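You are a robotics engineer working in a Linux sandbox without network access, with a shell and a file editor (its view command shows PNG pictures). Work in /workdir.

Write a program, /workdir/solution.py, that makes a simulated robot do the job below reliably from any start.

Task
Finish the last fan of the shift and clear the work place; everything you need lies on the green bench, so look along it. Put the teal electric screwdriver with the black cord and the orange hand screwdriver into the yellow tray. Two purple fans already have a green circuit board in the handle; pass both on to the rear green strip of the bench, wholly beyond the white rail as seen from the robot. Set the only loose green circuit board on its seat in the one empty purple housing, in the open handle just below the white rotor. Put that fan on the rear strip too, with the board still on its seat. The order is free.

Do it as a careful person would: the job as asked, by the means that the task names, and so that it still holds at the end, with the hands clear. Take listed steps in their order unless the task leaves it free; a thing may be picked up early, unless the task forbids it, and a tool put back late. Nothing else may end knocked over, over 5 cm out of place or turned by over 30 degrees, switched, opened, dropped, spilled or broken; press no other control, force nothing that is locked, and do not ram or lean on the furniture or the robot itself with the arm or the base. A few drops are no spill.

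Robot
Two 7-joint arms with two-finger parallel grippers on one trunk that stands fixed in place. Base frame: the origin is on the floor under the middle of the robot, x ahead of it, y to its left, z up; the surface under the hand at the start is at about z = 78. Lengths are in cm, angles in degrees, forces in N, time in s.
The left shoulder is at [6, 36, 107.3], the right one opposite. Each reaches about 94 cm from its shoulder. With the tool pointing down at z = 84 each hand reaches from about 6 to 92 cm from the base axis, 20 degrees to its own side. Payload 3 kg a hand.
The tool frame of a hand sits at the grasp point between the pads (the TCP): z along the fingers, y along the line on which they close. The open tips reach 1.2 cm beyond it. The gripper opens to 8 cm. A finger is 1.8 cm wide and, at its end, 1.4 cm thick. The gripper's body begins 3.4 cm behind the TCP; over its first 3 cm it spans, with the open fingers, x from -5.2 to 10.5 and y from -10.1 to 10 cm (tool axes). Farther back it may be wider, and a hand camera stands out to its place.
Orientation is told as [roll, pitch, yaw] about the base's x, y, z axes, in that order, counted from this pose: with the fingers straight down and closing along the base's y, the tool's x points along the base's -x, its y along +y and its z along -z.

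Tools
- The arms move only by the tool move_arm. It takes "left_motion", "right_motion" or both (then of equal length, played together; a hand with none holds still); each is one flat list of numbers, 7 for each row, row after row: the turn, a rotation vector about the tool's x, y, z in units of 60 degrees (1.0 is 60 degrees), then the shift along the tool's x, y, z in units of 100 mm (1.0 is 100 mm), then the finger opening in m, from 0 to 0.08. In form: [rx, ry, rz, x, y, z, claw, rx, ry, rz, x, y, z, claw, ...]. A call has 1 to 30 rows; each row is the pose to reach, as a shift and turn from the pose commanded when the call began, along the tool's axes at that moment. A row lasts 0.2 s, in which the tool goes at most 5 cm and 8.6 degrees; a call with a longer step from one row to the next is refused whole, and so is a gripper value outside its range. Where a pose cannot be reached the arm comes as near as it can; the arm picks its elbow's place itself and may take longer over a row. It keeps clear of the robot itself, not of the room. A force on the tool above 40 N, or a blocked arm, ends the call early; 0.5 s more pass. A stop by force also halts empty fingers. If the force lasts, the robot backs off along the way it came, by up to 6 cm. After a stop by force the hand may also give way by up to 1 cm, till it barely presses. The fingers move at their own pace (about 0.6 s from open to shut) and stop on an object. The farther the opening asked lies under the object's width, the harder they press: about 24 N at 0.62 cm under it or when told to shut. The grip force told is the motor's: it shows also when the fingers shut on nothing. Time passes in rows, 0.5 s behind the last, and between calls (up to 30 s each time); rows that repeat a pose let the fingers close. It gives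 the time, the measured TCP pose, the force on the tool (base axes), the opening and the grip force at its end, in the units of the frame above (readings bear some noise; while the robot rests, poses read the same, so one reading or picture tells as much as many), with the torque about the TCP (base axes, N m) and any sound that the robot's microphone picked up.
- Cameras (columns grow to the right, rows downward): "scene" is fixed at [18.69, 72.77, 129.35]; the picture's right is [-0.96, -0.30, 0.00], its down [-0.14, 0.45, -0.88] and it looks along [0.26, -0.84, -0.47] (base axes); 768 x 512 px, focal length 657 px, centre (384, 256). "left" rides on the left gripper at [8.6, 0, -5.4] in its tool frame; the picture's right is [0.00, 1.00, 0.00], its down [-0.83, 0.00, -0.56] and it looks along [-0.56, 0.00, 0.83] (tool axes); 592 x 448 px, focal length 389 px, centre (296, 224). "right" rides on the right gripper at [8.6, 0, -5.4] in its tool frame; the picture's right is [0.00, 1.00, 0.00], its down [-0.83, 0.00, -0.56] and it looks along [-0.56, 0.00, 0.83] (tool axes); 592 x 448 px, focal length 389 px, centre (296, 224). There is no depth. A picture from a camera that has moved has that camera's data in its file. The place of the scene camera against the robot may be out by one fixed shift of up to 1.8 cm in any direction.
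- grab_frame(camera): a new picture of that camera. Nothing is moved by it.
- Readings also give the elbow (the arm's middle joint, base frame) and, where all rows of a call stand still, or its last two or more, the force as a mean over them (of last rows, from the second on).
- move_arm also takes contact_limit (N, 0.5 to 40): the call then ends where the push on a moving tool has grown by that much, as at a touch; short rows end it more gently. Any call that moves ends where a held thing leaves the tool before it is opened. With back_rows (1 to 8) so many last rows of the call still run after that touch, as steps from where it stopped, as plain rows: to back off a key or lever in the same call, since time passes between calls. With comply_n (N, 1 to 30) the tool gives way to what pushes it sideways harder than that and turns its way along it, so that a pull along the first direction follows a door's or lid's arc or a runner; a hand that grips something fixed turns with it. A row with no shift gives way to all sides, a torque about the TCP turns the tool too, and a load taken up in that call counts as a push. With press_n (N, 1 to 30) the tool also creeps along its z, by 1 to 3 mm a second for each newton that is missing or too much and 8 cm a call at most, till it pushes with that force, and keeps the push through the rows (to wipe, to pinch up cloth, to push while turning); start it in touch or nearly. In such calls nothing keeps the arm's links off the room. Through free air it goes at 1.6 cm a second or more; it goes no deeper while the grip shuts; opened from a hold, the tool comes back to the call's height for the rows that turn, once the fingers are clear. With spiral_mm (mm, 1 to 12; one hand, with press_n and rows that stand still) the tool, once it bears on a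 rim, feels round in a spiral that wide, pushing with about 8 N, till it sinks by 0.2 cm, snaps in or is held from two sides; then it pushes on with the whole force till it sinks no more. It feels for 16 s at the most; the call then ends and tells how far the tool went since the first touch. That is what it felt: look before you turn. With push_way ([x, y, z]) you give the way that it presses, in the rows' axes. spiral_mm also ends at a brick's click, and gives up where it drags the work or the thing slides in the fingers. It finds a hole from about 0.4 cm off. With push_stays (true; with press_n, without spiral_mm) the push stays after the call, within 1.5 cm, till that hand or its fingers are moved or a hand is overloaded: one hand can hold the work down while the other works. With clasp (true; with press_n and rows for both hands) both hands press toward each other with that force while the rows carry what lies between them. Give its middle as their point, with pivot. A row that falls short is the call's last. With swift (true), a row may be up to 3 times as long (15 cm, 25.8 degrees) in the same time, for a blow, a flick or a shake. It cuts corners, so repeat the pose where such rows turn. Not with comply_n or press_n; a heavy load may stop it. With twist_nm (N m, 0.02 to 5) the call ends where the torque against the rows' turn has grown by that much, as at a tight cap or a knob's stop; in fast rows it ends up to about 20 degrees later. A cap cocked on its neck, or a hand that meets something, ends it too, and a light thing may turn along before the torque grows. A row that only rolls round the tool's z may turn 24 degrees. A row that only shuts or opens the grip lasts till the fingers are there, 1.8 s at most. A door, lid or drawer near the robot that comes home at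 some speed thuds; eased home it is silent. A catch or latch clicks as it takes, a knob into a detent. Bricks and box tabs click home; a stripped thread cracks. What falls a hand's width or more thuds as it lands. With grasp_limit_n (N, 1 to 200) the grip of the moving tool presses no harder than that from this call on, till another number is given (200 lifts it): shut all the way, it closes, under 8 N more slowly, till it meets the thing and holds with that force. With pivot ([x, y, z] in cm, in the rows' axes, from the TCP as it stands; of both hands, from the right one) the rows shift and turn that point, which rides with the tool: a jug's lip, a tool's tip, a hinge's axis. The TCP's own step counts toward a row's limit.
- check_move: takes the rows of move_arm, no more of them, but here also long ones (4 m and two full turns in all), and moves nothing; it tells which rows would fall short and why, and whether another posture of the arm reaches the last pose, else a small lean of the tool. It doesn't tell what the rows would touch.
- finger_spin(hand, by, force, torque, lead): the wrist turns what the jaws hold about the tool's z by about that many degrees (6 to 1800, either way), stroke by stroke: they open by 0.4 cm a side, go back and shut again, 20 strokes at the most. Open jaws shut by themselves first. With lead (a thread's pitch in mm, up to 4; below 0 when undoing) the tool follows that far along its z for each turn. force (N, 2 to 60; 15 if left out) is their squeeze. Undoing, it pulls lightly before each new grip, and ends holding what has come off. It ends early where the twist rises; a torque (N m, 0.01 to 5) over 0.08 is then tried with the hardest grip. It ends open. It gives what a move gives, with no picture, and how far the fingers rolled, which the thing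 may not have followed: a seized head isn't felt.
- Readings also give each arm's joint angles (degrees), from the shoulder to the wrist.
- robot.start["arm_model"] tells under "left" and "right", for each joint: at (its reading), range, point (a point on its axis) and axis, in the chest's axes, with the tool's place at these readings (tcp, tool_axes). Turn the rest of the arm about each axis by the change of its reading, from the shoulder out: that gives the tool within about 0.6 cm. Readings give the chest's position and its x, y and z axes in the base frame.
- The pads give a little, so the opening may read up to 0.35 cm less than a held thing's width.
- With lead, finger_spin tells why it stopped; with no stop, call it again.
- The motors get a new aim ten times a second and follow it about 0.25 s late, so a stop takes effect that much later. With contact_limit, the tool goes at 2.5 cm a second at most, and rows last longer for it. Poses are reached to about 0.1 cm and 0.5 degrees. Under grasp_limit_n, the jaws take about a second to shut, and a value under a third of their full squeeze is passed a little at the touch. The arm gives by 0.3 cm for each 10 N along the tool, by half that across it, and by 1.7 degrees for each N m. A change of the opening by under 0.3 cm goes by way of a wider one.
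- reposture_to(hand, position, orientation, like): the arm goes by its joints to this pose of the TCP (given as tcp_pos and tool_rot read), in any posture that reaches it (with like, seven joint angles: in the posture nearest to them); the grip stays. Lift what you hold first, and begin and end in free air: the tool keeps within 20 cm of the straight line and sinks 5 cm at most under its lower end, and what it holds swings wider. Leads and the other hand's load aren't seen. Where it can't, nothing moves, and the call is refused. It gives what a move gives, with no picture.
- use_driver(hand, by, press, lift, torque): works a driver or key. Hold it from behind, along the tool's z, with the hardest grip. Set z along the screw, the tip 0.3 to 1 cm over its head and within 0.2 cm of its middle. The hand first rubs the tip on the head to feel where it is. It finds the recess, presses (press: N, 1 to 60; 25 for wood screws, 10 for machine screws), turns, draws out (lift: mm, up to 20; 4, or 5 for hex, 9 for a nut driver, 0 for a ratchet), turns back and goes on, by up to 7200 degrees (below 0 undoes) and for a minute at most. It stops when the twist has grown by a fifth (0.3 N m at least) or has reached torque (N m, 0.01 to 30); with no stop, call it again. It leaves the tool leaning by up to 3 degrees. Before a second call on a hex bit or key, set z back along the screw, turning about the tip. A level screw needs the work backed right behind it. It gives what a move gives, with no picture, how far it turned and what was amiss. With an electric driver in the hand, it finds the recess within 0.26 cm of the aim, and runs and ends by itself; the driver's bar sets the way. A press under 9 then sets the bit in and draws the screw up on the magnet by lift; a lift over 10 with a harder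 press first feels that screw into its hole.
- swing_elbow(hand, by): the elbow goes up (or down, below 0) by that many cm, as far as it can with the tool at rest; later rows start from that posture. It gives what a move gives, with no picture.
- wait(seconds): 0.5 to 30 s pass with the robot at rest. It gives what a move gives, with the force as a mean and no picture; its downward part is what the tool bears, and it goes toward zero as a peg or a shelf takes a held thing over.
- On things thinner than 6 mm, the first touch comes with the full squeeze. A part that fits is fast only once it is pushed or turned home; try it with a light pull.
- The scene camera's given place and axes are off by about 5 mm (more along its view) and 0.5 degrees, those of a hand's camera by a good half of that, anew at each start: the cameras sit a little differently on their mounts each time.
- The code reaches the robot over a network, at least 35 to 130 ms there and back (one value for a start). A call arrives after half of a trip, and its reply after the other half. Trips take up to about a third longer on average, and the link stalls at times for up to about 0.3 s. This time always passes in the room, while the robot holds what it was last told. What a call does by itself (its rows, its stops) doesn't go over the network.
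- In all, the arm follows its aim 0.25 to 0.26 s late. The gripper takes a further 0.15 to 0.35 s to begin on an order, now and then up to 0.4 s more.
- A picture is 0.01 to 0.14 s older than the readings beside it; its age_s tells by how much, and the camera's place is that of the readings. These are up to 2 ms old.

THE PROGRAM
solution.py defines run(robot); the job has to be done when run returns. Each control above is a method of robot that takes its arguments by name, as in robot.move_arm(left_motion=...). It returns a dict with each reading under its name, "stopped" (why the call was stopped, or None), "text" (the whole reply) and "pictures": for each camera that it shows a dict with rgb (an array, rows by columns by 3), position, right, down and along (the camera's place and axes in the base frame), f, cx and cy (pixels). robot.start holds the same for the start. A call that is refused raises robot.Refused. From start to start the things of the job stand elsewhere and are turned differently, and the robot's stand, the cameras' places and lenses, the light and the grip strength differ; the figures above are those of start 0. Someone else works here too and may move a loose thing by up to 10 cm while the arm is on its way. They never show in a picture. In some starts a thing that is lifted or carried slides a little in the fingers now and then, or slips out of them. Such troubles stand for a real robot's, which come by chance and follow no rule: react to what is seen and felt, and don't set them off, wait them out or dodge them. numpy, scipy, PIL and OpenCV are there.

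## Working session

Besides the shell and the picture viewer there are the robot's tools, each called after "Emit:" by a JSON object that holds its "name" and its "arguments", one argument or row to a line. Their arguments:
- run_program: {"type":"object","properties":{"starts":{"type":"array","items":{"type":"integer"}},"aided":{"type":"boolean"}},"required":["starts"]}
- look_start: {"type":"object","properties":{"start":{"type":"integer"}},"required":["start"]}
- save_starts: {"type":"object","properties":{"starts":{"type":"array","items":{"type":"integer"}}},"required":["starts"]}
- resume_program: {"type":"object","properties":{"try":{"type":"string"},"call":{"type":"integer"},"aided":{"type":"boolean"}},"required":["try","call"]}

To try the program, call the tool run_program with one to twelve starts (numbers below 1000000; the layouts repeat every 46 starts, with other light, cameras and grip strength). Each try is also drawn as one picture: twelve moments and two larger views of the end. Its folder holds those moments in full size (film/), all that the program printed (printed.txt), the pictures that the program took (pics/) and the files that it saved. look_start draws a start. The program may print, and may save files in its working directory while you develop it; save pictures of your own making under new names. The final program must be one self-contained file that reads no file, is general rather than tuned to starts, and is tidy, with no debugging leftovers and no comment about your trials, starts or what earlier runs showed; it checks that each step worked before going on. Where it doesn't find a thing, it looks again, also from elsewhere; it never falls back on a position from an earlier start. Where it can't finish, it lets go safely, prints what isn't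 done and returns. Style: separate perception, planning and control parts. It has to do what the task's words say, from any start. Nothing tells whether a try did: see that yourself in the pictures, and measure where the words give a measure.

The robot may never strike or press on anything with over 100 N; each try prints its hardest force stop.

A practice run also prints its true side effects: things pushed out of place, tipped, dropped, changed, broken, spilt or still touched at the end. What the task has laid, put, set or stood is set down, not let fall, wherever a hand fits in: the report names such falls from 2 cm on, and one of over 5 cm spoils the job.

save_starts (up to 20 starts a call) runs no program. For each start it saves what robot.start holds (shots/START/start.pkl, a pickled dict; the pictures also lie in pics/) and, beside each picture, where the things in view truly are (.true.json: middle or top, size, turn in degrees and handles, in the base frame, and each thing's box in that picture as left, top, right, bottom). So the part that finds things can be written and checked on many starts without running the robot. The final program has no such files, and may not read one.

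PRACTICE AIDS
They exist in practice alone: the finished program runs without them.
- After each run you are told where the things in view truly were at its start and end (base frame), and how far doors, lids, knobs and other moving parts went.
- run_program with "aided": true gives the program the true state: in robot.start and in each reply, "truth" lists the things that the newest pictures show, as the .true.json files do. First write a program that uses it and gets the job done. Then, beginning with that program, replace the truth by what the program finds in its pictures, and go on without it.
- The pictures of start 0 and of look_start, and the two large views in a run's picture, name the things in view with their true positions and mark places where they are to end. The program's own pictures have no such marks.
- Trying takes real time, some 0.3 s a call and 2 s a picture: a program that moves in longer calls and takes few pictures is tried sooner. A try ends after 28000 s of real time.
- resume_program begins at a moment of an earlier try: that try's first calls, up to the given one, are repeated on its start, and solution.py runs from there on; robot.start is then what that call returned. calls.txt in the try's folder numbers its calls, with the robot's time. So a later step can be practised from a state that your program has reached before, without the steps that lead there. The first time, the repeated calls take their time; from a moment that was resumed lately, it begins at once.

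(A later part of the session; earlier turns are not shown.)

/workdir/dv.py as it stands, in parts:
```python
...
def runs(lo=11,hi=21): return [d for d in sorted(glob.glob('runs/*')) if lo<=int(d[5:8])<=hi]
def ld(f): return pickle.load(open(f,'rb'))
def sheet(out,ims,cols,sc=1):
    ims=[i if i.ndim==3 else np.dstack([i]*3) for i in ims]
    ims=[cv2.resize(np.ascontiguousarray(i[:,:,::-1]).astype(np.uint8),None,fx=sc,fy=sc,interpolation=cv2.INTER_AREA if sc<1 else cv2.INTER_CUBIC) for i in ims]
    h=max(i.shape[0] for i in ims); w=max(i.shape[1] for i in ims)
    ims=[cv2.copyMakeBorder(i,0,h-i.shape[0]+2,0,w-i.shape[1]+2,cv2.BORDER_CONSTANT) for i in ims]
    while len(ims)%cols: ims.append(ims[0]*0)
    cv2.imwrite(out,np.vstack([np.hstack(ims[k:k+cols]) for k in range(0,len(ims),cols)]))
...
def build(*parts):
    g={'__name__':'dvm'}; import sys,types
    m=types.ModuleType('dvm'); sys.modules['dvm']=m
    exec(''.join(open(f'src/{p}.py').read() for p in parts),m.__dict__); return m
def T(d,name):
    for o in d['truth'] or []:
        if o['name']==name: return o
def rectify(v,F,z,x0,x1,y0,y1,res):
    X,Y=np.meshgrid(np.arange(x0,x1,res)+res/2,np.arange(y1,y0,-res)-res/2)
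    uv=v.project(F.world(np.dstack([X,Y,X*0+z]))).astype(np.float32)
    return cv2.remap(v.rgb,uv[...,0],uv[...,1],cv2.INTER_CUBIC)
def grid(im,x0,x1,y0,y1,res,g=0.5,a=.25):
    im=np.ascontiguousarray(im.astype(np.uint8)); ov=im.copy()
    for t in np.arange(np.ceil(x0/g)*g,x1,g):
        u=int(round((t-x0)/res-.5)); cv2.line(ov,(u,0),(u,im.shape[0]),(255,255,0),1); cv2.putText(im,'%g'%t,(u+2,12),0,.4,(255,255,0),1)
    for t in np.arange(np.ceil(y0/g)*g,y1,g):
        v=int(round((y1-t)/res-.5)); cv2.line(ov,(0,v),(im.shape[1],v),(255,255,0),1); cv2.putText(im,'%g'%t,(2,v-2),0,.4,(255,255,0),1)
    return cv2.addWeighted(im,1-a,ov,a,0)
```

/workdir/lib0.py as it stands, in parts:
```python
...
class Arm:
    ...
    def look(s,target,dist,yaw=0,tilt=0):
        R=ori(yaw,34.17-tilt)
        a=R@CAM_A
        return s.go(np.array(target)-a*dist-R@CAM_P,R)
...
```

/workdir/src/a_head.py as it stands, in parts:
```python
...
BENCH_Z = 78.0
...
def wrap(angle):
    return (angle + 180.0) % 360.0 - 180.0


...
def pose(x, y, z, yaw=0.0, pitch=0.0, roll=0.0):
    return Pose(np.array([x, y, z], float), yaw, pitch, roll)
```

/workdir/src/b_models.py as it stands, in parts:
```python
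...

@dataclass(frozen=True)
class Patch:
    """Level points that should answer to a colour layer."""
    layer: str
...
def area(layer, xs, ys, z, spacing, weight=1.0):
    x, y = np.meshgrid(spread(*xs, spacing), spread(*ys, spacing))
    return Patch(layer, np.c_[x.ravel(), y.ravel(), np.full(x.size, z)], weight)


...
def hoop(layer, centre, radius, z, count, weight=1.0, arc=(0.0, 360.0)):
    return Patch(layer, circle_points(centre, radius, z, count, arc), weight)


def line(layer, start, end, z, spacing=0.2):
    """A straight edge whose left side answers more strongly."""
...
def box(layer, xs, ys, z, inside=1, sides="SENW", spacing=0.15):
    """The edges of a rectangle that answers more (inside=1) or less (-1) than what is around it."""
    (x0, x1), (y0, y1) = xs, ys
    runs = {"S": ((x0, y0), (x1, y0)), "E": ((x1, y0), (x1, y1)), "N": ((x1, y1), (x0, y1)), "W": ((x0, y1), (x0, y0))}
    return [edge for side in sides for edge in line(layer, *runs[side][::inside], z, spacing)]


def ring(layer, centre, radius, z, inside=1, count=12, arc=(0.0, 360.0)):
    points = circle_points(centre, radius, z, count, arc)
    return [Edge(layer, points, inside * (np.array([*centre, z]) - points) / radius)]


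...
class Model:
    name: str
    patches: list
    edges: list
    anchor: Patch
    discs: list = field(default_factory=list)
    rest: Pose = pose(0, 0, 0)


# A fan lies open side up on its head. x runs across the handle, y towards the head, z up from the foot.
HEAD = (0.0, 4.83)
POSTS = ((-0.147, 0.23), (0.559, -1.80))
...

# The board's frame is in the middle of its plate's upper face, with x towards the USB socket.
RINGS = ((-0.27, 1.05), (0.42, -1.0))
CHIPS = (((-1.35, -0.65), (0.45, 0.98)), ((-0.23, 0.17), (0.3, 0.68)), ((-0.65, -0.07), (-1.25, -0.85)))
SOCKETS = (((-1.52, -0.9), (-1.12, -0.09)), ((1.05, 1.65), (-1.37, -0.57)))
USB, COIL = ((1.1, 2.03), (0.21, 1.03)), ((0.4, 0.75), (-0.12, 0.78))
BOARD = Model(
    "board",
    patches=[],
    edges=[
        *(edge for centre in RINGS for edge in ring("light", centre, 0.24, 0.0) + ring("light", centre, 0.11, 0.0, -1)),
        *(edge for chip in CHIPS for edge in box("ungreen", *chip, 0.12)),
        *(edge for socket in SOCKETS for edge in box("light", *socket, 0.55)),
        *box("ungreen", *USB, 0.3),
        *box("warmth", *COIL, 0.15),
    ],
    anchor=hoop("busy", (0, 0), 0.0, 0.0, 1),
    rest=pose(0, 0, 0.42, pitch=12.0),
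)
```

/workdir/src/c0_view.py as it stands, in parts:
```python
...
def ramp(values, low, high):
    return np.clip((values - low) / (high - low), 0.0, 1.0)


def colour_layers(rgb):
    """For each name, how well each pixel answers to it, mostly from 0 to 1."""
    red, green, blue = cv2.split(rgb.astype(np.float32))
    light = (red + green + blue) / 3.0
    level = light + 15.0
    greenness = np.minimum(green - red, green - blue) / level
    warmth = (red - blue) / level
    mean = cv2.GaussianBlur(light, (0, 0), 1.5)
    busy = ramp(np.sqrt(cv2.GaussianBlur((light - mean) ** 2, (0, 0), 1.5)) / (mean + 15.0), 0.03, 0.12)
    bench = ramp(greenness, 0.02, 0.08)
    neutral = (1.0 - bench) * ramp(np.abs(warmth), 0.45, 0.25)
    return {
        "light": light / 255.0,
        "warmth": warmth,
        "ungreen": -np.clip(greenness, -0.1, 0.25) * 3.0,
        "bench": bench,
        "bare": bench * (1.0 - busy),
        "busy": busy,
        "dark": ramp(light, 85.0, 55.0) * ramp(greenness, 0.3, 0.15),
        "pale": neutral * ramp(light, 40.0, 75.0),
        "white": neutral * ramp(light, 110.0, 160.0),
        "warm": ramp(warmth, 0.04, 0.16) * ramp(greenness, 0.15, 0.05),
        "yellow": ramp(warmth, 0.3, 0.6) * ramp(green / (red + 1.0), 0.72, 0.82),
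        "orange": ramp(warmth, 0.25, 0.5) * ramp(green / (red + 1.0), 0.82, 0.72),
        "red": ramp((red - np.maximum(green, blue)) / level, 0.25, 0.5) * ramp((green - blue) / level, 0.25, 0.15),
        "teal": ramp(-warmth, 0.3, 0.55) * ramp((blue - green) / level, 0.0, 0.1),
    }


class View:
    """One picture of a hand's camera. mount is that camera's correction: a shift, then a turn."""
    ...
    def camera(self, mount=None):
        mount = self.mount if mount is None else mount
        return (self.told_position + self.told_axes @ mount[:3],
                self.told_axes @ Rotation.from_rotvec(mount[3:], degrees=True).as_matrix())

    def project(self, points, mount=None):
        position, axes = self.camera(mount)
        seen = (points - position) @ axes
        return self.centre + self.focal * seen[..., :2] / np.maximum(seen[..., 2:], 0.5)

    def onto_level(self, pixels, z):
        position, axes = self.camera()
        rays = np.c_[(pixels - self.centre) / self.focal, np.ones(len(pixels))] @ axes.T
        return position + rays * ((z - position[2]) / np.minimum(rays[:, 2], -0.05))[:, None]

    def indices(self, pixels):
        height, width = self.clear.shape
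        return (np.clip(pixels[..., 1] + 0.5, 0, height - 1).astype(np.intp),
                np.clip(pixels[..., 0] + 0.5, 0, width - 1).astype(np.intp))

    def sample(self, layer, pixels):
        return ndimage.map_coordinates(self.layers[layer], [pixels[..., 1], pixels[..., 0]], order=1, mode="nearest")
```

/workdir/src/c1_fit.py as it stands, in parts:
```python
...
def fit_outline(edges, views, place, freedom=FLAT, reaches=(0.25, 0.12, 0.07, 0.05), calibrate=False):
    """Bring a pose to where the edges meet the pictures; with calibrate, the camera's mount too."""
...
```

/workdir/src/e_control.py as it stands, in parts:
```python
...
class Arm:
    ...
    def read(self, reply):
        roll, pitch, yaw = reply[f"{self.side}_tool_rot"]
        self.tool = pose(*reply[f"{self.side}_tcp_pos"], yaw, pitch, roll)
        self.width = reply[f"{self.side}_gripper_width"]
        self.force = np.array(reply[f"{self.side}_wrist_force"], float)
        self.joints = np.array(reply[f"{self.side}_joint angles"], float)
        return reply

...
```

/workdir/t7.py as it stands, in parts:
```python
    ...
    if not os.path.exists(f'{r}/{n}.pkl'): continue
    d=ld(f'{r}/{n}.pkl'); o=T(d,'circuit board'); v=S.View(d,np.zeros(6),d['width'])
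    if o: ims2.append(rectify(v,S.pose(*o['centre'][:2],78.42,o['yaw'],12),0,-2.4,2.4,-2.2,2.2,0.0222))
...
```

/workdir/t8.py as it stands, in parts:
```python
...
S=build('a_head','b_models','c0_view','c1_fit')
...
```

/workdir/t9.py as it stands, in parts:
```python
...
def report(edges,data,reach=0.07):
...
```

View /workdir/v/a.png

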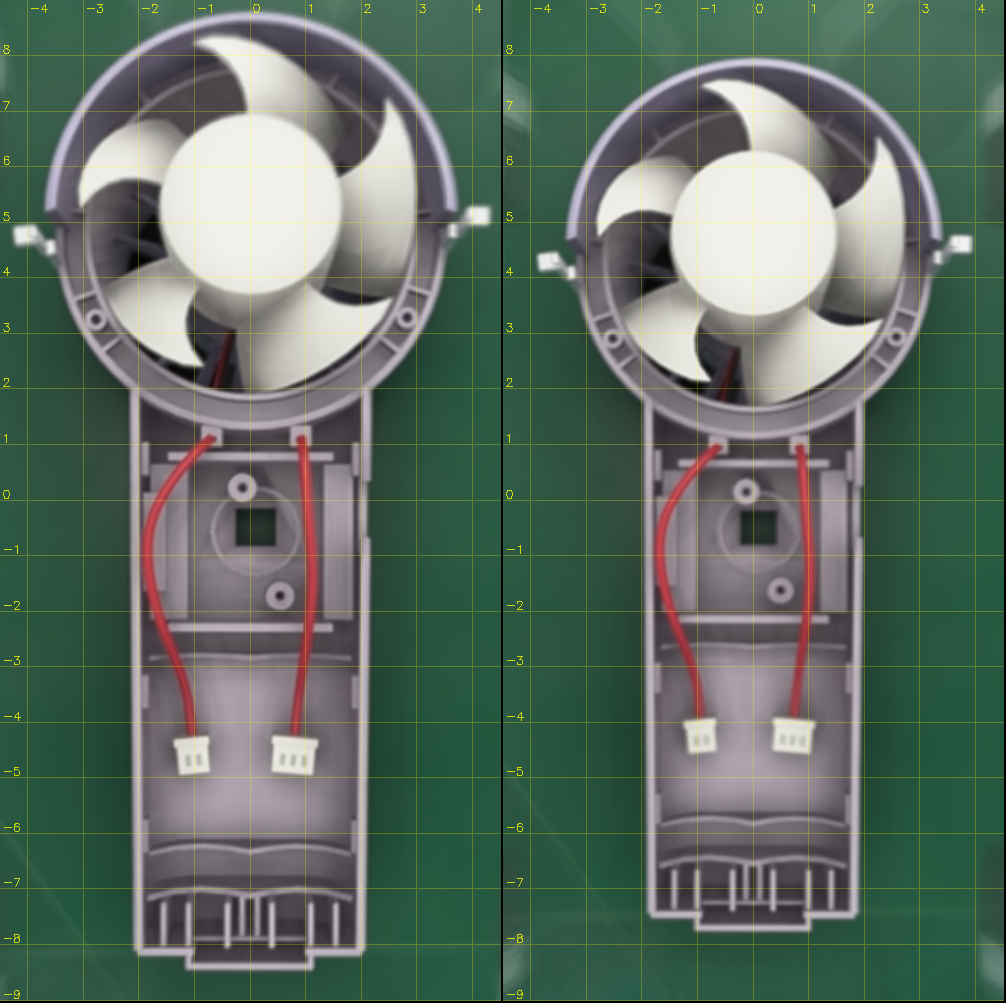

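```bash
cd /workdir; python - <<'EOF'
s=open('src/b_models.py').read()
a=s.index("HEAD = (0.0, 4.83)"); b=s.index("# The board's frame")
s=s[:a]+'''HEAD = (0.0, 4.8)
POSTS = ((-0.139, 0.249), (0.562, -1.767))
WALL_TOP = 3.64


def handle_wall(side, low, high):
    """Both edges of the top of a handle wall, which narrows towards the handle's end."""
    outer = [(side * (2.155 + 0.0095 * y), y) for y in (low, high)][::side]
    inner = [(x - side * 0.16, y) for x, y in outer[::-1]]
    return line("light", *outer, WALL_TOP, 0.3) + line("light", *inner, WALL_TOP, 0.3)


FAN_SHELL = [
    *handle_wall(1, -7.9, -0.8), *handle_wall(-1, -7.9, 1.6),
    *line("light", (-1.0, -8.54), (1.0, -8.54), 3.46),
    *ring("light", HEAD, 3.56, 3.58, 1, 14, (240, 300)), *ring("light", HEAD, 3.42, 3.58, -1, 14, (240, 300)),
    *box("light", (-1.0, 0.9), (-2.4, -2.245), 3.36, sides="SN"),
    *box("light", (-0.9, 0.8), (0.727, 0.88), 3.36, sides="SN"),
]
EMPTY_SEAT = [
    *(edge for post in POSTS for edge in ring("light", post, 0.262, 3.065) + ring("light", post, 0.11, 3.065, -1)),
    *box("light", (-0.28, 0.5), (-0.845, -0.125), 2.39, -1),
]
FAN = Model(
    "fan",
    patches=[
        hoop("white", HEAD, 1.0, 5.0, 8, 2.0),
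        hoop("pale", HEAD, 3.2, 3.8, 16),
        area("pale", (-1.5, 1.5), (-7.8, -2.8), 3.2, 1.0, 1.5),
        area("pale", (-2.0, -1.9), (-8.0, 1.5), 3.6, 0.9), area("pale", (1.9, 2.0), (-8.0, 1.5), 3.6, 0.9),
        area("bench", (-2.8, -2.6), (-8.0, -0.5), 3.0, 0.8), area("bench", (2.6, 2.8), (-8.0, -0.5), 3.0, 0.8),
        area("bench", (-2.0, 2.0), (-9.1, -8.9), 3.0, 0.8),
        hoop("bench", HEAD, 4.4, 3.0, 10, 0.5, arc=(20, 160)),
    ],
    edges=FAN_SHELL + EMPTY_SEAT,
    anchor=hoop("white", HEAD, 0.0, 5.0, 1),
)

'''+s[b:]
open('src/b_models.py','w').write(s)
EOF
python t8.py | awk '{$3=$4=$5=$6="";print}' | head -22
cat > t11.py <<'EOF'
from t9 import *
cal=ld('cal.pkl')
def views(pat,name):
    for (r,side),(p,yaw,m) in cal.items():
        for f in sorted(glob.glob(f'{r}/{pat}_{side}?.pkl')):
            d=ld(f); o=T(d,name)
            if o: yield S.View(d,m,d['width']),o
if __name__=='__main__':
    ims=[]
    a=(-14,18,-4,4,0.02)
    V=list(views('electric','electric screwdriver')); print(len(V))
    ims.append(grid(np.mean([rectify(v,S.pose(*o['centre'][:2],78,o['yaw']+90),2.0,*a) for v,o in V],0),*a,g=1))
    a=(-12,12,-3,3,0.02)
    V=list(views('hand','hand screwdriver')); print(len(V))
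    ims.append(grid(np.mean([rectify(v,S.pose(*o['centre'][:2],78,o['yaw']),1.5,*a) for v,o in V],0),*a,g=1))
    sheet('v/a.png',ims,1)
    a=(-13,13,-18,18,0.06)
    V=list(views('tray','yellow tray')); print(len(V))
    ims=[grid(np.mean([rectify(v,S.pose(*o['centre'][:2],78,o['yaw']),z,*a) for v,o in V],0),*a,g=2,a=.5) for z in (4,0.3)]
    a=(-7,7,-10,10,0.035); L=[]
    for r in runs():
        d=ld(f'{r}/survey-10.pkl'); o=T(d,'electric screwdriver'); c=o['centre']
        L.append(rectify(S.View(d,cal[r,'r'][2],8),S.pose(c[0]+13.5,c[1]+11.1,78,-100),3,*a))
    ims.append(grid(np.mean(L,0),*a,g=1))
    sheet('v/b.png',ims,3)
    A,B=cv2.imread('v/a.png'),cv2.imread('v/b.png'); B=cv2.copyMakeBorder(B,0,0,0,A.shape[1]-B.shape[1],0); cv2.imwrite('v/a.png',np.vstack([A,B]))
EOF
python t11.py
```

```text
start1 l     0.85 [0.161 0.128] 0.24 [-0.03 0.06 0. -0.09 0.04 -0.01] z 77.972
start1 r     0.89 [ 0.087 -0.021] 0.00 [-0.09 -0.28 -0.06 -0.06 0.08 0.05] z 77.941
start10 l     0.87 [0.126 0.193] 0.32 [ 0.02 0. -0.31 0.09 -0.15 0.03] z 78.118
start10 r     0.98 [0.091 0.045] 0.25 [-0.15 -0.22 -0.27 -0.04 -0.25 -0. ] z 77.959
start11 l     0.95 [0. 0.092] 0.50 [ 0.17 -0.24 -0.2 0.26 -0.16 -0.04] z 78.020
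start11 r     0.94 [0.143 0.095] 0.64 [-0.05 0.27 -0.21 -0.04 -0.19 -0.08] z 77.985
start15 l     0.95 [0.116 0.099] 0.11 [0.29 0.18 0.3 0.1 0.16 0.01] z 78.066
start15 r     0.99 [-0.034 0.078] 0.43 [-0. 0.36 -0.51 0.12 0.02 -0.01] z 78.014
start17 l     0.94 [0.075 0.121] -0.04 [ 0.2 -0.13 -0.08 0.27 0.26 0.01] z 78.080
start17 r     0.98 [ 0.08 -0.034] 0.15 [-0.19 -0.04 -0.06 -0.07 0.08 0.06] z 78.032
start2 l     0.95 [0.13 0.064] 0.34 [-0.06 0.27 0.27 0.08 -0.17 -0.16] z 78.028
start2 r     0.96 [0.013 0.21 ] -0.09 [ 0.02 -0.03 -0.17 0.11 0.19 0. ] z 77.971
start3 l     0.91 [0.131 0.05 ] -0.20 [-0.07 -0.07 -0.29 0.21 -0.03 -0. ] z 78.092
start3 r     0.68 [-0.003 0.133] -0.20 [-0.19 0.18 -0.74 0.04 0.07 0.04] z 77.964
start4 l     0.89 [0.077 0.145] -0.49 [-0.28 -0.11 0.43 0.23 0.32 0.06] z 78.107
start4 r     0.99 [0.15 0.001] -0.30 [ 0. 0.18 -0.37 0.01 -0.01 0.02] z 77.992
start5 l     0.87 [0.109 0.114] 0.27 [ 0.08 0.29 0.32 0.21 0.11 -0.01] z 78.131
start5 r     0.97 [0.274 0.031] 0.26 [ 0.01 0.12 0.56 0.21 -0. -0.02] z 78.024
start7 l     0.96 [0.145 0.049] 0.87 [-0.01 -0.15 -0.26 0.13 0.01 -0.04] z 78.055
start7 r     0.98 [0.011 0.198] 0.69 [ 0.2 -0.01 -0.39 0.03 -0.12 -0.04] z 78.008
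start8 l     0.96 [0.061 0.17 ] -0.29 [-0.04 -0.04 0.13 0.13 0.24 0.12] z 78.065
start8 r     0.99 [0.225 0.126] -0.58 [ 0.22 0.24 0.16 0.02 -0.05 -0.05] z 77.986
18
18
7
```

View /workdir/v/a.png

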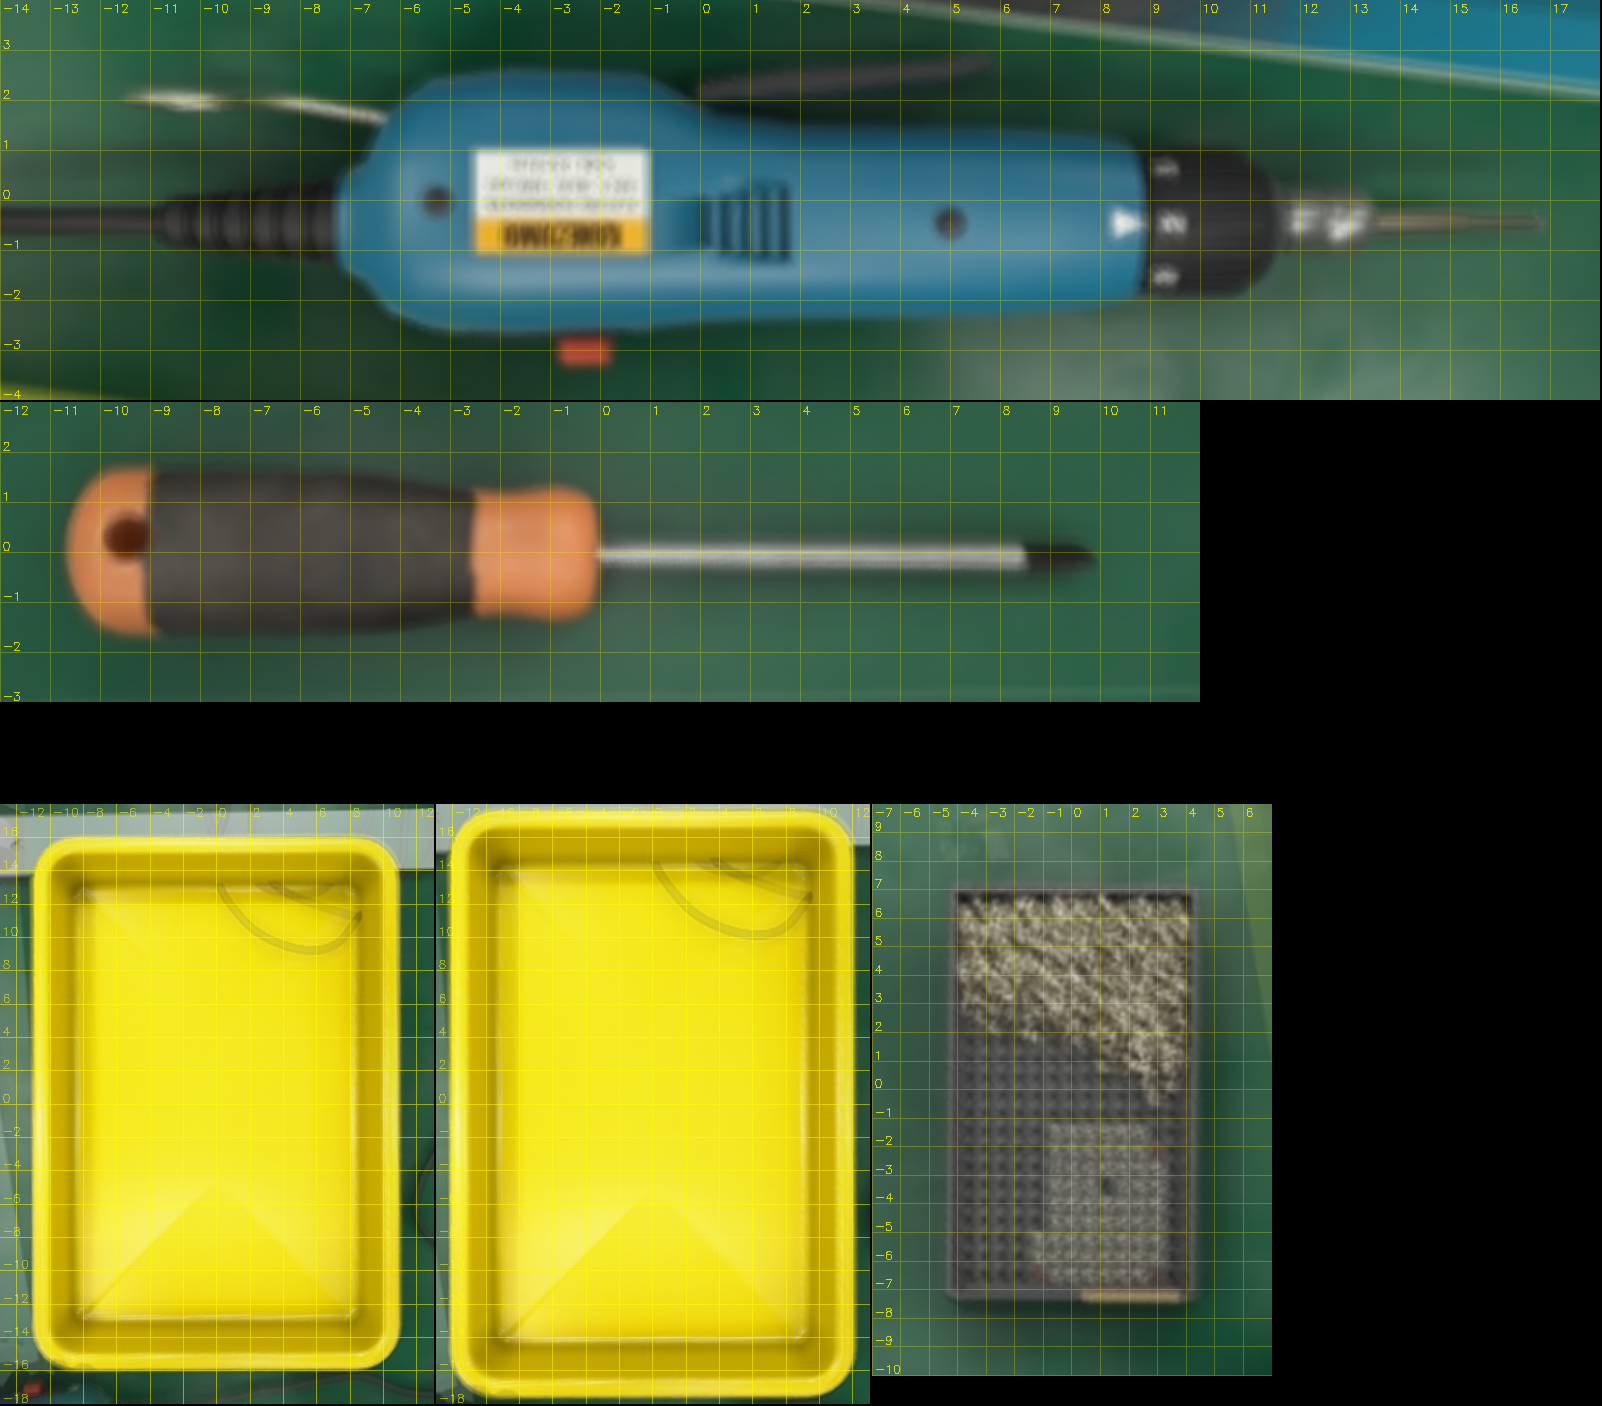

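```bash
cd /workdir; cat > t12.py <<'EOF'
from t11 import *
data=[]
for v,o in views('board','circuit board'):
    F=S.pose(*o['centre'][:2],78.42,o['yaw'],12)@S.pose(-.1,.12,0)
    if not v.clear[v.indices(v.project(F.pos))]: continue
    f=S.fit_outline(S.BOARD.edges,[v],F,S.FLAT,(.25,.15,.1,.07,.05))
    if f.support>.5: data.append((v,f.pose))
    print('%.2f'%f.support,end=' ')
print()
E=S.BOARD.edges+S.box('light',(-1.6,1.6),(-1.41,1.41),0,sides='SNW')
report(E,data,.09)
top=[(v,F) for v,F in data if v.camera()[1][2,2]<-0.99]
a=(-2.3,2.3,-1.9,1.9,0.0065)
sheet('v/a.png',[grid(np.mean([rectify(v,F,z,*a) for v,F in D],0)*1.3,*a) for z,D in ((0,top),(.5,data))],2)
EOF
python t12.py
```

```text
0.76 0.82 0.79 0.84 0.84 0.88 0.84 0.86 0.88 0.88 0.85 0.91 0.79 0.80 0.84 0.84 0.84 0.75 0.92 0.84 0.89 0.76 0.77 0.75 0.72 0.55 0.44 0.85 0.85 0.86 0.85 0.86 0.87 0.83 0.76 0.47 0.42 0.44 0.79 0.51 0.49 
light    at [-0.27  1.05  0.  ] n ring dn -0.004 dz +0.022 [ 0.011 -0.032] w 0.97 med 0.12 ok 0.96
light    at [-0.27  1.05  0.  ] n ring dn -0.021 dz +0.017 [ 0.007 -0.031] w 0.98 med 0.12 ok 0.97
light    at [ 0.42 -1.    0.  ] n ring dn -0.000 dz +0.029 [0.027 0.009] w 0.99 med 0.11 ok 0.99
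light    at [ 0.42 -1.    0.  ] n ring dn -0.022 dz +0.020 [0.022 0.008] w 1.00 med 0.13 ok 0.99
ungreen  at [-1.    0.45  0.12] n [-0.  1.] dn +0.003 dz -0.003  w 0.93 med 0.63 ok 0.57
ungreen  at [-0.65  0.72  0.12] n [-1.  0.] dn +0.059 dz -0.041  w 1.00 med 0.24 ok 0.99
ungreen  at [-1.    0.98  0.12] n [-0. -1.] dn -0.018 dz -0.042  w 0.97 med 0.52 ok 0.70
ungreen  at [-1.35  0.72  0.12] n [1. 0.] dn +0.037 dz -0.094  w 1.00 med 0.18 ok 0.97
ungreen  at [-0.03  0.3   0.12] n [-0.  1.] dn +0.011 dz +0.063  w 0.98 med 0.19 ok 0.97
ungreen  at [0.17 0.49 0.12] n [-1.  0.] dn +0.066 dz +0.033  w 0.96 med 0.23 ok 0.94
ungreen  at [-0.03  0.68  0.12] n [-0. -1.] dn +0.084 dz +0.052  w 0.97 med 0.22 ok 0.96
ungreen  at [-0.23  0.49  0.12] n [1. 0.] dn +0.030 dz +0.005  w 0.97 med 0.14 ok 0.97
ungreen  at [-0.36 -1.25  0.12] n [-0.  1.] dn +0.057 dz -0.018  w 0.97 med 0.18 ok 0.96
ungreen  at [-0.07 -1.05  0.12] n [-1.  0.] dn +0.056 dz +0.015  w 1.00 med 0.18 ok 0.98
ungreen  at [-0.36 -0.85  0.12] n [-0. -1.] dn +0.042 dz -0.009  w 1.00 med 0.20 ok 0.96
ungreen  at [-0.65 -1.05  0.12] n [1. 0.] dn +0.041 dz -0.044  w 0.99 med 0.20 ok 0.96
light    at [-1.21 -1.12  0.55] n [-0.  1.] dn +0.032 dz -0.036  w 0.99 med 0.18 ok 0.95
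light    at [-0.9  -0.6   0.55] n [-1.  0.] dn +0.005 dz -0.017  w 0.98 med 0.16 ok 0.91
light    at [-1.21 -0.09  0.55] n [-0. -1.] dn -0.002 dz -0.011  w 0.99 med 0.13 ok 0.96
light    at [-1.52 -0.61  0.55] n [1. 0.] dn -0.014 dz -0.062  w 1.00 med 0.35 ok 0.95
light    at [ 1.35 -1.37  0.55] n [-0.  1.] dn +0.027 dz -0.022  w 0.99 med 0.20 ok 0.98
light    at [ 1.65 -0.97  0.55] n [-1.  0.] dn +0.015 dz +0.067  w 1.00 med 0.12 ok 0.99
light    at [ 1.35 -0.57  0.55] n [-0. -1.] dn -0.030 dz +0.003  w 0.93 med 0.17 ok 0.92
light    at [ 1.05 -0.97  0.55] n [1. 0.] dn -0.020 dz +0.004  w 0.95 med 0.21 ok 0.86
ungreen  at [1.57 0.21 0.3 ] n [-0.  1.] dn -0.010 dz -0.071  w 0.99 med 0.25 ok 1.00
ungreen  at [2.03 0.62 0.3 ] n [-1.  0.] dn +0.018 dz +0.011  w 0.99 med 0.23 ok 0.98
ungreen  at [1.57 1.03 0.3 ] n [-0. -1.] dn +0.011 dz -0.009  w 0.94 med 0.25 ok 0.96
ungreen  at [1.1  0.62 0.3 ] n [1. 0.] dn -0.078 dz -0.013  w 0.98 med 0.26 ok 0.97
warmth   at [ 0.57 -0.12  0.15] n [-0.  1.] dn -0.041 dz +0.007  w 0.97 med 0.16 ok 0.97
warmth   at [0.75 0.33 0.15] n [-1.  0.] dn -0.013 dz +0.017  w 0.99 med 0.19 ok 0.97
warmth   at [0.57 0.78 0.15] n [-0. -1.] dn -0.016 dz +0.062  w 0.99 med 0.19 ok 0.97
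warmth   at [0.4  0.33 0.15] n [1. 0.] dn -0.070 dz -0.006  w 1.00 med 0.21 ok 0.95
light    at [-0.   -1.41  0.  ] n [-0.  1.] dn +0.012 dz +0.003  w 0.80 med 0.20 ok 0.81
light    at [0.   1.41 0.  ] n [-0. -1.] dn -0.012 dz +0.015  w 0.74 med 0.41 ok 0.56
light    at [-1.6  0.   0. ] n [1. 0.] dn +0.040 dz -0.036  w 0.72 med 0.52 ok 0.55
```

View /workdir/v/a.png

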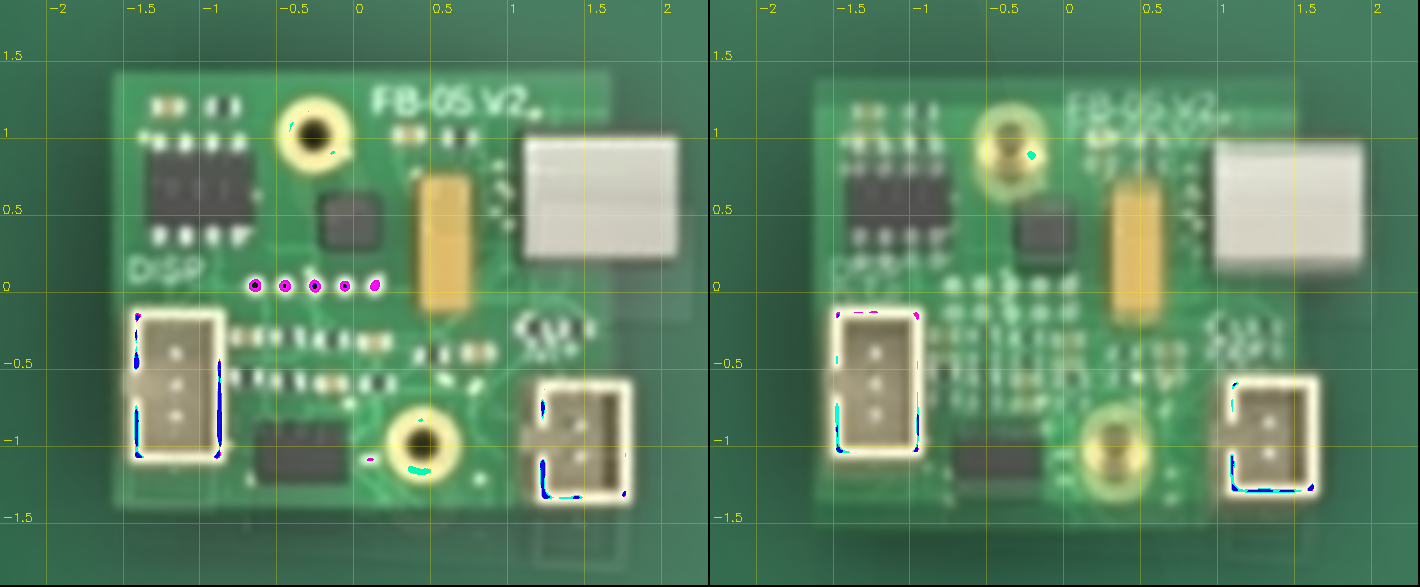

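```bash
cd /workdir; python - <<'EOF'
s=open('src/b_models.py').read()
a=s.index("# The board's frame")
s=s[:a]+'''# The board's frame is in the middle of its plate's upper face, with x towards the USB socket.
RINGS = ((-0.31, 1.006), (0.395, -1.004))
CHIPS = (((-1.36, -0.76), (0.44, 0.92)), ((-0.25, 0.055), (0.3, 0.585)), ((-0.66, -0.175), (-1.205, -0.905)))
SOCKETS = (((-1.584, -0.955), (-1.1, -0.1)), ((0.98, 1.585), (-1.355, -0.552)))
USB, COIL = ((0.97, 1.96), (0.19, 1.01)), ((0.28, 0.713), (-0.17, 0.785))
BOARD = Model(
    "circuit board",
    patches=[
        *(hoop("warm", centre, 0.18, 0.0, 6, 0.5) for centre in RINGS),
        *(area("warm", *socket, 0.5, 0.25, 0.7) for socket in SOCKETS),
        area("warm", (0.4, 0.6), (-0.1, 0.7), 0.15, 0.15),
        area("pale", (1.15, 1.85), (0.3, 0.9), 0.27, 0.25),
        *(area("dim", *chip, 0.1, 0.2, 0.4) for chip in CHIPS),
        area("cool", (-0.8, 0.1), (-0.75, 0.7), 0.0, 0.3, 0.7), area("cool", (0.9, 1.5), (-0.35, 0.0), 0.0, 0.2, 0.3),
        area("busy", (-1.4, 1.4), (-1.2, 1.2), 0.0, 0.5, 0.7),
        hoop("bare", (0.15, 0.0), 2.9, -0.2, 20, 2.0),
    ],
    edges=[
        *(edge for centre in RINGS for edge in ring("light", centre, 0.24, 0.0) + ring("light", centre, 0.11, 0.0, -1)),
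        *box("ungreen", *CHIPS[0], 0.05, sides="EW"), *box("ungreen", *CHIPS[1], 0.14), *box("ungreen", *CHIPS[2], 0.09),
        *(edge for socket in SOCKETS for edge in box("light", *socket, 0.525)),
        *box("ungreen", *USB, 0.27),
        *box("warmth", *COIL, 0.15),
    ],
    anchor=hoop("warm", (0.5, 0.3), 0.0, 0.15, 1),
    grain=0.25,
    outline=[(0.15, 0.0, 2.2, 1.0)],
    rest=pose(0, 0, 0.44, pitch=12.0),
)
SEAT = pose(0.169, -0.76, 3.165)

# Both screwdrivers have x towards the tip and z up from what they lie on.
ELECTRIC = Model(
    "electric screwdriver",
    patches=[
        area("teal", (2.2, 8.0), (-1.9, 0.9), 3.0, 0.9, 2.0), area("teal", (-6.0, -1.0), (1.3, 2.1), 3.0, 0.8),
        area("teal", (-6.0, -1.0), (-2.2, -1.6), 2.8, 0.8, 0.5), area("teal", (-6.8, -5.8), (-1.2, 0.8), 2.8, 0.7, 0.5),
        area("white", (-4.0, -1.2), (-0.1, 0.8), 3.8, 0.7), area("dark", (9.6, 11.0), (-1.4, 0.5), 2.8, 0.7),
        area("bench", (-6.0, 11.0), (-3.9, -3.7), 1.5, 1.0, 0.7), area("bench", (7.0, 15.0), (2.0, 2.2), 1.5, 1.0, 0.5),
    ],
    edges=[
        *line("teal", (1.0, -2.33), (6.0, -2.25), 1.9, 0.3), *line("teal", (7.5, 1.35), (1.5, 1.5), 1.9, 0.3),
        *line("teal", (-2.0, 2.57), (-4.8, 2.55), 1.9, 0.3), *line("teal", (-5.0, -2.55), (-3.2, -2.6), 1.9, 0.3),
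        *line("teal", (8.85, -1.7), (8.85, -0.9), 2.6), *line("teal", (8.85, 0.0), (8.85, 0.8), 2.6),
        *line("teal", (-7.25, 0.2), (-7.25, -1.1), 2.3),
        *box("teal", (-4.2, -0.92), (-1.0, 0.95), 3.8, -1, spacing=0.3),
    ],
    anchor=hoop("teal", (5.0, -0.45), 0.0, 3.0, 1),
    grain=1.0,
    outline=[(-10.0, 0.6, 1.9, 2.5), (-7.0, 0.3, 2.3, 3.8), *((x, 0.0, 3.1, 3.8) for x in (-4.0, -1.5, 1.0, 4.0)),
             (7.0, -0.45, 2.1, 3.7), (10.0, -0.45, 1.8, 3.4), (13.0, -0.45, 1.2, 2.5), (15.7, -0.45, 1.2, 2.2)],
)
MANUAL = Model(
    "hand screwdriver",
    patches=[
        area("orange", (-10.4, -9.2), (-1.2, 1.2), 2.2, 0.5), area("orange", (-2.3, -0.3), (-1.0, 1.0), 2.2, 0.5, 2.0),
        area("drab", (-8.6, -3.0), (-1.1, 1.1), 2.4, 0.7, 2.0), area("drab", (1.0, 8.0), (-0.1, 0.1), 1.4, 0.7, 0.5),
        area("bench", (-10.0, 8.0), (2.2, 2.4), 1.5, 1.2, 0.5), area("bench", (-10.0, 8.0), (-2.4, -2.2), 1.5, 1.2, 0.5),
    ],
    edges=[
        *box("orange", (-2.5, -0.05), (-0.7, 0.7), 2.3, sides="W"), *line("orange", (-0.05, 0.4), (-0.05, 0.9), 1.6),
        *line("orange", (-0.05, -0.9), (-0.05, -0.4), 1.6), *line("orange", (-10.65, 0.5), (-10.65, -0.5), 1.6),
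        *box("orange", (-2.3, -0.5), (-1.3, 1.3), 1.5, sides="SN"),
        *box("ungreen", (-9.5, -5.0), (-1.62, 1.62), 1.55, sides="SN", spacing=0.3),
        *box("ungreen", (0.8, 8.2), (-0.28, 0.24), 1.4, sides="SN", spacing=0.5),
    ],
    anchor=hoop("orange", (-1.3, 0.0), 0.0, 2.2, 1),
    grain=0.7,
    outline=[*((x, 0.0, 1.9, 3.2) for x in (-9.0, -6.5, -4.0, -1.5)), *((x, 0.0, 1.1, 1.8) for x in (1.0, 3.0, 5.0, 7.0, 9.0))],
)

# The tray and the box of screws have y along their length.
TRAY_FLOOR = 0.3
TRAY = Model(
    "yellow tray",
    patches=[
        *(area("yellow", (x - 0.2, x + 0.2), (-14.0, 14.0), 4.0, 2.0) for x in (-10.2, 10.2)),
        *(area("yellow", (-9.0, 9.0), (y - 0.2, y + 0.2), 4.0, 2.0) for y in (-15.2, 15.2)),
        *(area("unyellow", (x - 0.2, x + 0.2), (-14.0, 14.0), 4.0, 2.0, 0.5) for x in (-12.0, 12.0)),
        *(area("unyellow", (-9.0, 9.0), (y - 0.2, y + 0.2), 4.0, 2.0, 0.5) for y in (-17.0, 17.0)),
    ],
    edges=[*box("yellow", (-11.0, 11.0), (-13.0, 13.0), 3.9, sides="EW", spacing=1.0),
           *box("yellow", (-8.0, 8.0), (-16.0, 16.0), 3.9, sides="SN", spacing=1.0)],
    anchor=hoop("yellow", (0.0, 0.0), 0.0, TRAY_FLOOR, 1),
    grain=2.0,
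    outline=[(x, y, 2.8, 4.0) for x in np.linspace(-8.7, 8.7, 6) for y in np.linspace(-13.7, 13.7, 9)],
)
SCREW_BOX = Model(
    "box of screws",
    patches=[
        area("drab", (-4.2, 4.2), (-7.0, 7.0), 2.8, 1.2, 3.0), area("busy", (-3.5, 3.5), (-6.5, 6.5), 2.5, 1.5),
        *(area("bench", (x - 0.2, x + 0.2), (-7.0, 7.0), 2.0, 1.2, 0.5) for x in (-5.4, 5.4)),
        *(area("bench", (-4.0, 4.0), (y - 0.2, y + 0.2), 2.0, 1.2, 0.5) for y in (-8.2, 8.2)),
    ],
    edges=[],
    anchor=hoop("drab", (0.0, 0.0), 0.0, 2.8, 1),
    grain=1.5,
    outline=[(x, y, 1.7, 3.0) for x in np.linspace(-3.1, 3.1, 4) for y in np.linspace(-6.0, 6.0, 7)],
)
RAIL_HALF_WIDTH, RAIL_HEIGHT = 1.5, 0.8

'''
s=s.replace('''    discs: list = field(default_factory=list)
    rest: Pose = pose(0, 0, 0)''','''    grain: float
    outline: list
    rest: Pose = pose(0, 0, 0)''')
s=s.replace('''@dataclass(frozen=True)
class Model:
''','''@dataclass(frozen=True, eq=False)
class Model:
    """anchor is one telling point, grain how coarsely to search, outline discs (x, y, radius, top) that cover it."""
''')
s=s.replace('''    anchor=hoop("white", HEAD, 0.0, 5.0, 1),
''','''    anchor=hoop("white", HEAD, 0.0, 5.0, 1),
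    grain=0.8,
    outline=[(*HEAD, 4.1, 5.0), *((x, y, 1.4, 4.2) for x in (-1.0, 1.0) for y in (-7.4, -5.6, -3.8, -2.0, -0.2))],
''')
open('src/b_models.py','w').write(s)
s=open('src/c0_view.py').read()
s=s.replace('''        "warm": ramp(warmth, 0.04, 0.16) * ramp(greenness, 0.15, 0.05),
        "yellow": ramp(warmth, 0.3, 0.6) * ramp(green / (red + 1.0), 0.72, 0.82),
''','''        "drab": neutral * ramp(light, 200.0, 150.0),
        "dim": ramp(light / (cv2.GaussianBlur(light, (0, 0), 8.0) + 1.0), 1.0, 0.85),
        "warm": warm,
        "cool": 1.0 - warm,
        "yellow": yellow,
        "unyellow": 1.0 - yellow,
''').replace('''    return {
''','''    warm = ramp(warmth, 0.0, 0.12) * ramp(greenness, 0.2, 0.1)
    yellow = ramp(warmth, 0.25, 0.6) * ramp(green / (red + 1.0), 0.72, 0.82)
    return {
''')
open('src/c0_view.py','w').write(s)
EOF
cat > src/c2_search.py <<'EOF'

def agreement(model, views, places, level):
    """How well the pictures agree, from 0 to 1, with a model lying at each (x, y, yaw)."""
    points = model.rest.world(np.vstack([patch.points for patch in model.patches])).astype(np.float32)
    cos, sin = np.cos(np.radians(places[:, 2:])), np.sin(np.radians(places[:, 2:]))
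    world = np.stack(np.broadcast_arrays(places[:, :1] + cos * points[:, 0] - sin * points[:, 1],
                                         places[:, 1:2] + sin * points[:, 0] + cos * points[:, 1],
                                         level + points[:, 2]), axis=-1)
    ends = np.cumsum([len(patch.points) for patch in model.patches])
    total, seen = np.full(world.shape[:2], 0.004, np.float32), np.full(world.shape[:2], 0.01, np.float32)
    for view in views:
        near = np.flatnonzero(view.shows(world[:, ::12]).any(axis=1))
        rows, columns = view.indices(view.project(world[near]))
        clear = view.clear[rows, columns]
        values = [view.layers[patch.layer][rows[:, end - len(patch.points):end], columns[:, end - len(patch.points):end]]
                  for patch, end in zip(model.patches, ends)]
        total[near] += np.hstack(values) * clear
        seen[near] += clear
    weights = np.concatenate([np.full(len(patch.points), patch.weight / len(patch.points)) for patch in model.patches])
    return (total / seen) @ weights / weights.sum()


def seeds(model, views, level, allowed):
    """Places (x, y, yaw) that put the model's anchor on a pixel of its colour."""
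    anchor = model.rest.world(model.anchor.points[0])
    spots = []
    for view in views:
        rows, columns = np.nonzero((view.layers[model.anchor.layer] > 0.6) & view.clear)
        spots.append(view.onto_level(np.c_[columns, rows], level + anchor[2])[:, :2])
    spots = np.unique(np.round(np.vstack(spots) / model.grain), axis=0) * model.grain
    spots = spots[allowed(spots)]
    turned = [np.c_[spots - pose(0, 0, 0, yaw).world(anchor)[:2], np.full(len(spots), yaw)] for yaw in range(0, 360, 12)]
    return np.vstack(turned)


def climb(model, views, place, level):
    """The best agreement near a place, and where it is."""
    moves = np.array(np.meshgrid(*[(0.0, -1.0, 1.0)] * 3)).reshape(3, -1).T
    for size in (0.5, 0.5, 0.5, 0.25, 0.25, 0.25, 0.12, 0.12):
        places = place + moves * size * [model.grain, model.grain, 10.0]
        scores = agreement(model, views, places, level)
        place = places[scores.argmax()]
    return float(scores.max()), place


def search(model, views, allowed, count=1, level=BENCH_Z):
    """The best separate matches of a model as (agreement, pose); allowed(points) picks where to look."""
    places = seeds(model, views, level, allowed)
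    if not len(places):
        return []
    scores = np.concatenate([agreement(model, views, part, level) for part in np.array_split(places, len(places) // 3000 + 1)])
    found = []
    for _ in range(count + 4):
        if scores.max() <= 0.0:
            break
        place = places[scores.argmax()]
        found.append(climb(model, views, place, level))
        scores[(np.linalg.norm(places[:, :2] - place[:2], axis=1) < 4.0 * model.grain)
               & (np.abs(wrap(places[:, 2] - place[2])) < 40.0)] = 0.0
    matches = []
    for score, (x, y, yaw) in sorted(found, key=lambda match: -match[0]):
        place = pose(x, y, level, wrap(yaw))
        if all(np.linalg.norm(place.world(model.anchor.points) - other.world(model.anchor.points)) > 5.0 for _, other in matches):
            matches.append((score, place))
    return matches[:count]

EOF
python - <<'EOF'
s=open('/workdir/src/c0_view.py').read()
s=s.replace('''    def sample(self''','''    def shows(self, points):
        return self.clear[self.indices(self.project(points))]

    def sample(self''')
open('/workdir/src/c0_view.py','w').write(s)
EOF
cat > t13.py <<'EOF'
from dv import *
import time,sys
S=build('a_head','b_models','c0_view','c1_fit','c2_search')
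ok=lambda p:(p[:,0]>15)&(p[:,0]<105)&(abs(p[:,1])<70)
M=[(S.FAN,'current fan housing',0,4),(S.ELECTRIC,'electric screwdriver',90,2),(S.MANUAL,'hand screwdriver',0,2),(S.TRAY,'yellow tray',0,1),(S.SCREW_BOX,None,0,2),(S.BOARD,'circuit board',0,4)]
for r in runs():
    ds=[ld(f) for f in sorted(glob.glob(f'{r}/survey*.pkl'))]; vs=[S.View(d,np.zeros(6),8) for d in ds]
    print(r[9:],end=' ')
    for m,name,dy,n in M:
        if len(sys.argv)>1 and m.name[0] not in sys.argv[1]: continue
        t=time.time(); res=S.search(m,vs,ok,n)
        o=next((T(d,name) for d in ds if name and T(d,name)),None)
        txt=''
        for sc,p in res:
            e=np.linalg.norm(p.pos[:2]-o['centre'][:2]) if o else 99
            txt+=' %.2f'%sc+(f'*({e:.1f},{S.wrap(p.yaw-o["yaw"]-dy):.0f})' if e<3 else '')
        print(f'| {m.name[:4]}{txt} {time.time()-t:.0f}s',end=' ')
    print(flush=True)
EOF
python t13.py
```

```text
start1 | fan 0.97*(0.3,1) 0.93 0.90 0.77 2s | elec 0.98*(0.4,-2) 0.76 1s | hand 0.93*(0.4,0) 0.88 0s | yell 1.00*(0.4,1) 0s | box  0.97 2s | circ 0.76*(0.3,4) 0.73 0.71 0.69 25s 
start10 | fan 0.95*(0.2,2) 0.92 0.88 0.77 2s | elec 0.97*(0.6,-2) 0.62*(2.2,-168) 0s | hand 0.96*(0.3,-0) 0.84 0s | yell 1.00*(0.4,-0) 0s | box  0.93 1s | circ 0.90*(0.5,-1) 0.73 0.69 0.69 18s 
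start11 | fan 0.94*(0.0,0) 0.90 0.89 0.77 2s | elec 0.89*(0.2,-2) 0.62*(1.2,176) 0s | hand 0.89*(0.8,-2) 0.80 0s | yell 0.99*(0.2,180) 1s | box  0.94 1s | circ 0.77*(0.6,-0) 0.73 0.70 0.70 23s 
start15 | fan 0.91*(0.5,0) 0.89 0.87 0.77*(0.9,174) 2s | elec 0.94*(0.2,-1) 0.57*(2.1,-174) 0s | hand 0.87*(1.1,0) 0.78 0s | yell 0.99*(0.9,0) 0s | box  0.93 1s | circ 0.71 0.71 0.70 0.70 18s 
start17 | fan 0.91 0.86*(0.5,2) 0.84 0.78 1s | elec 0.99*(0.3,-1) 0.74 1s | hand 0.90*(1.0,-1) 0.81 0s | yell 0.99*(0.9,-180) 0s | box  0.93 1s | circ 0.85*(1.1,-1) 0.69 0.67 0.66 12s 
start2 | fan 0.95*(0.2,-1) 0.88 0.86 0.77*(0.3,-169) 1s | elec 0.98*(0.3,-1) 0.73 1s | hand 0.91*(0.7,-0) 0.84 0s | yell 0.99*(0.5,-180) 0s | box  0.95 1s | circ 0.88*(0.2,-2) 0.71 0.71 0.70 15s 
start3 | fan 0.99*(0.4,0) 0.92 0.91 0.75 1s | elec 0.97*(0.5,-1) 0.81 0s | hand 0.95*(0.2,-1) 0.87 0s | yell 0.99*(0.6,1) 0s | box  0.96 1s | circ 0.85*(0.2,0) 0.71 0.71 0.70 13s 
start4 | fan 0.95*(0.1,1) 0.90 0.82 0.78 1s | elec 0.99*(0.1,-2) 0.74 1s | hand 0.86*(0.3,-1) 0.73 0s | yell 1.00*(0.8,-180) 0s | box  0.96 1s | circ 0.69 0.66 0.66 0.66 13s 
start5 | fan 0.94*(0.1,0) 0.89 0.86 0.77 2s | elec 0.97*(0.3,-1) 0.73 1s | hand 0.97*(0.3,-0) 0.85 0s | yell 0.99*(0.3,0) 0s | box  0.96 2s | circ 0.79*(0.2,2) 0.71 0.65 0.65 14s 
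start7 | fan 0.94*(0.3,0) 0.88 0.86 0.76 1s | elec 0.96*(0.5,-1) 0.76 1s | hand 0.96*(0.4,1) 0.87 0s | yell 0.99*(0.6,0) 0s | box  0.95 1s | circ 0.97*(0.1,-1) 0.71 0.71 0.70 18s 
start8 | fan 0.96*(0.2,0) 0.91 0.81 0.77 1s | elec 0.94*(0.3,2) 0.74 1s | hand 0.94*(0.4,-0) 0.86 0s | yell 0.99*(0.4,0) 0s | box  0.89 1s | circ 0.97*(0.4,1) 0.76 22s 
```

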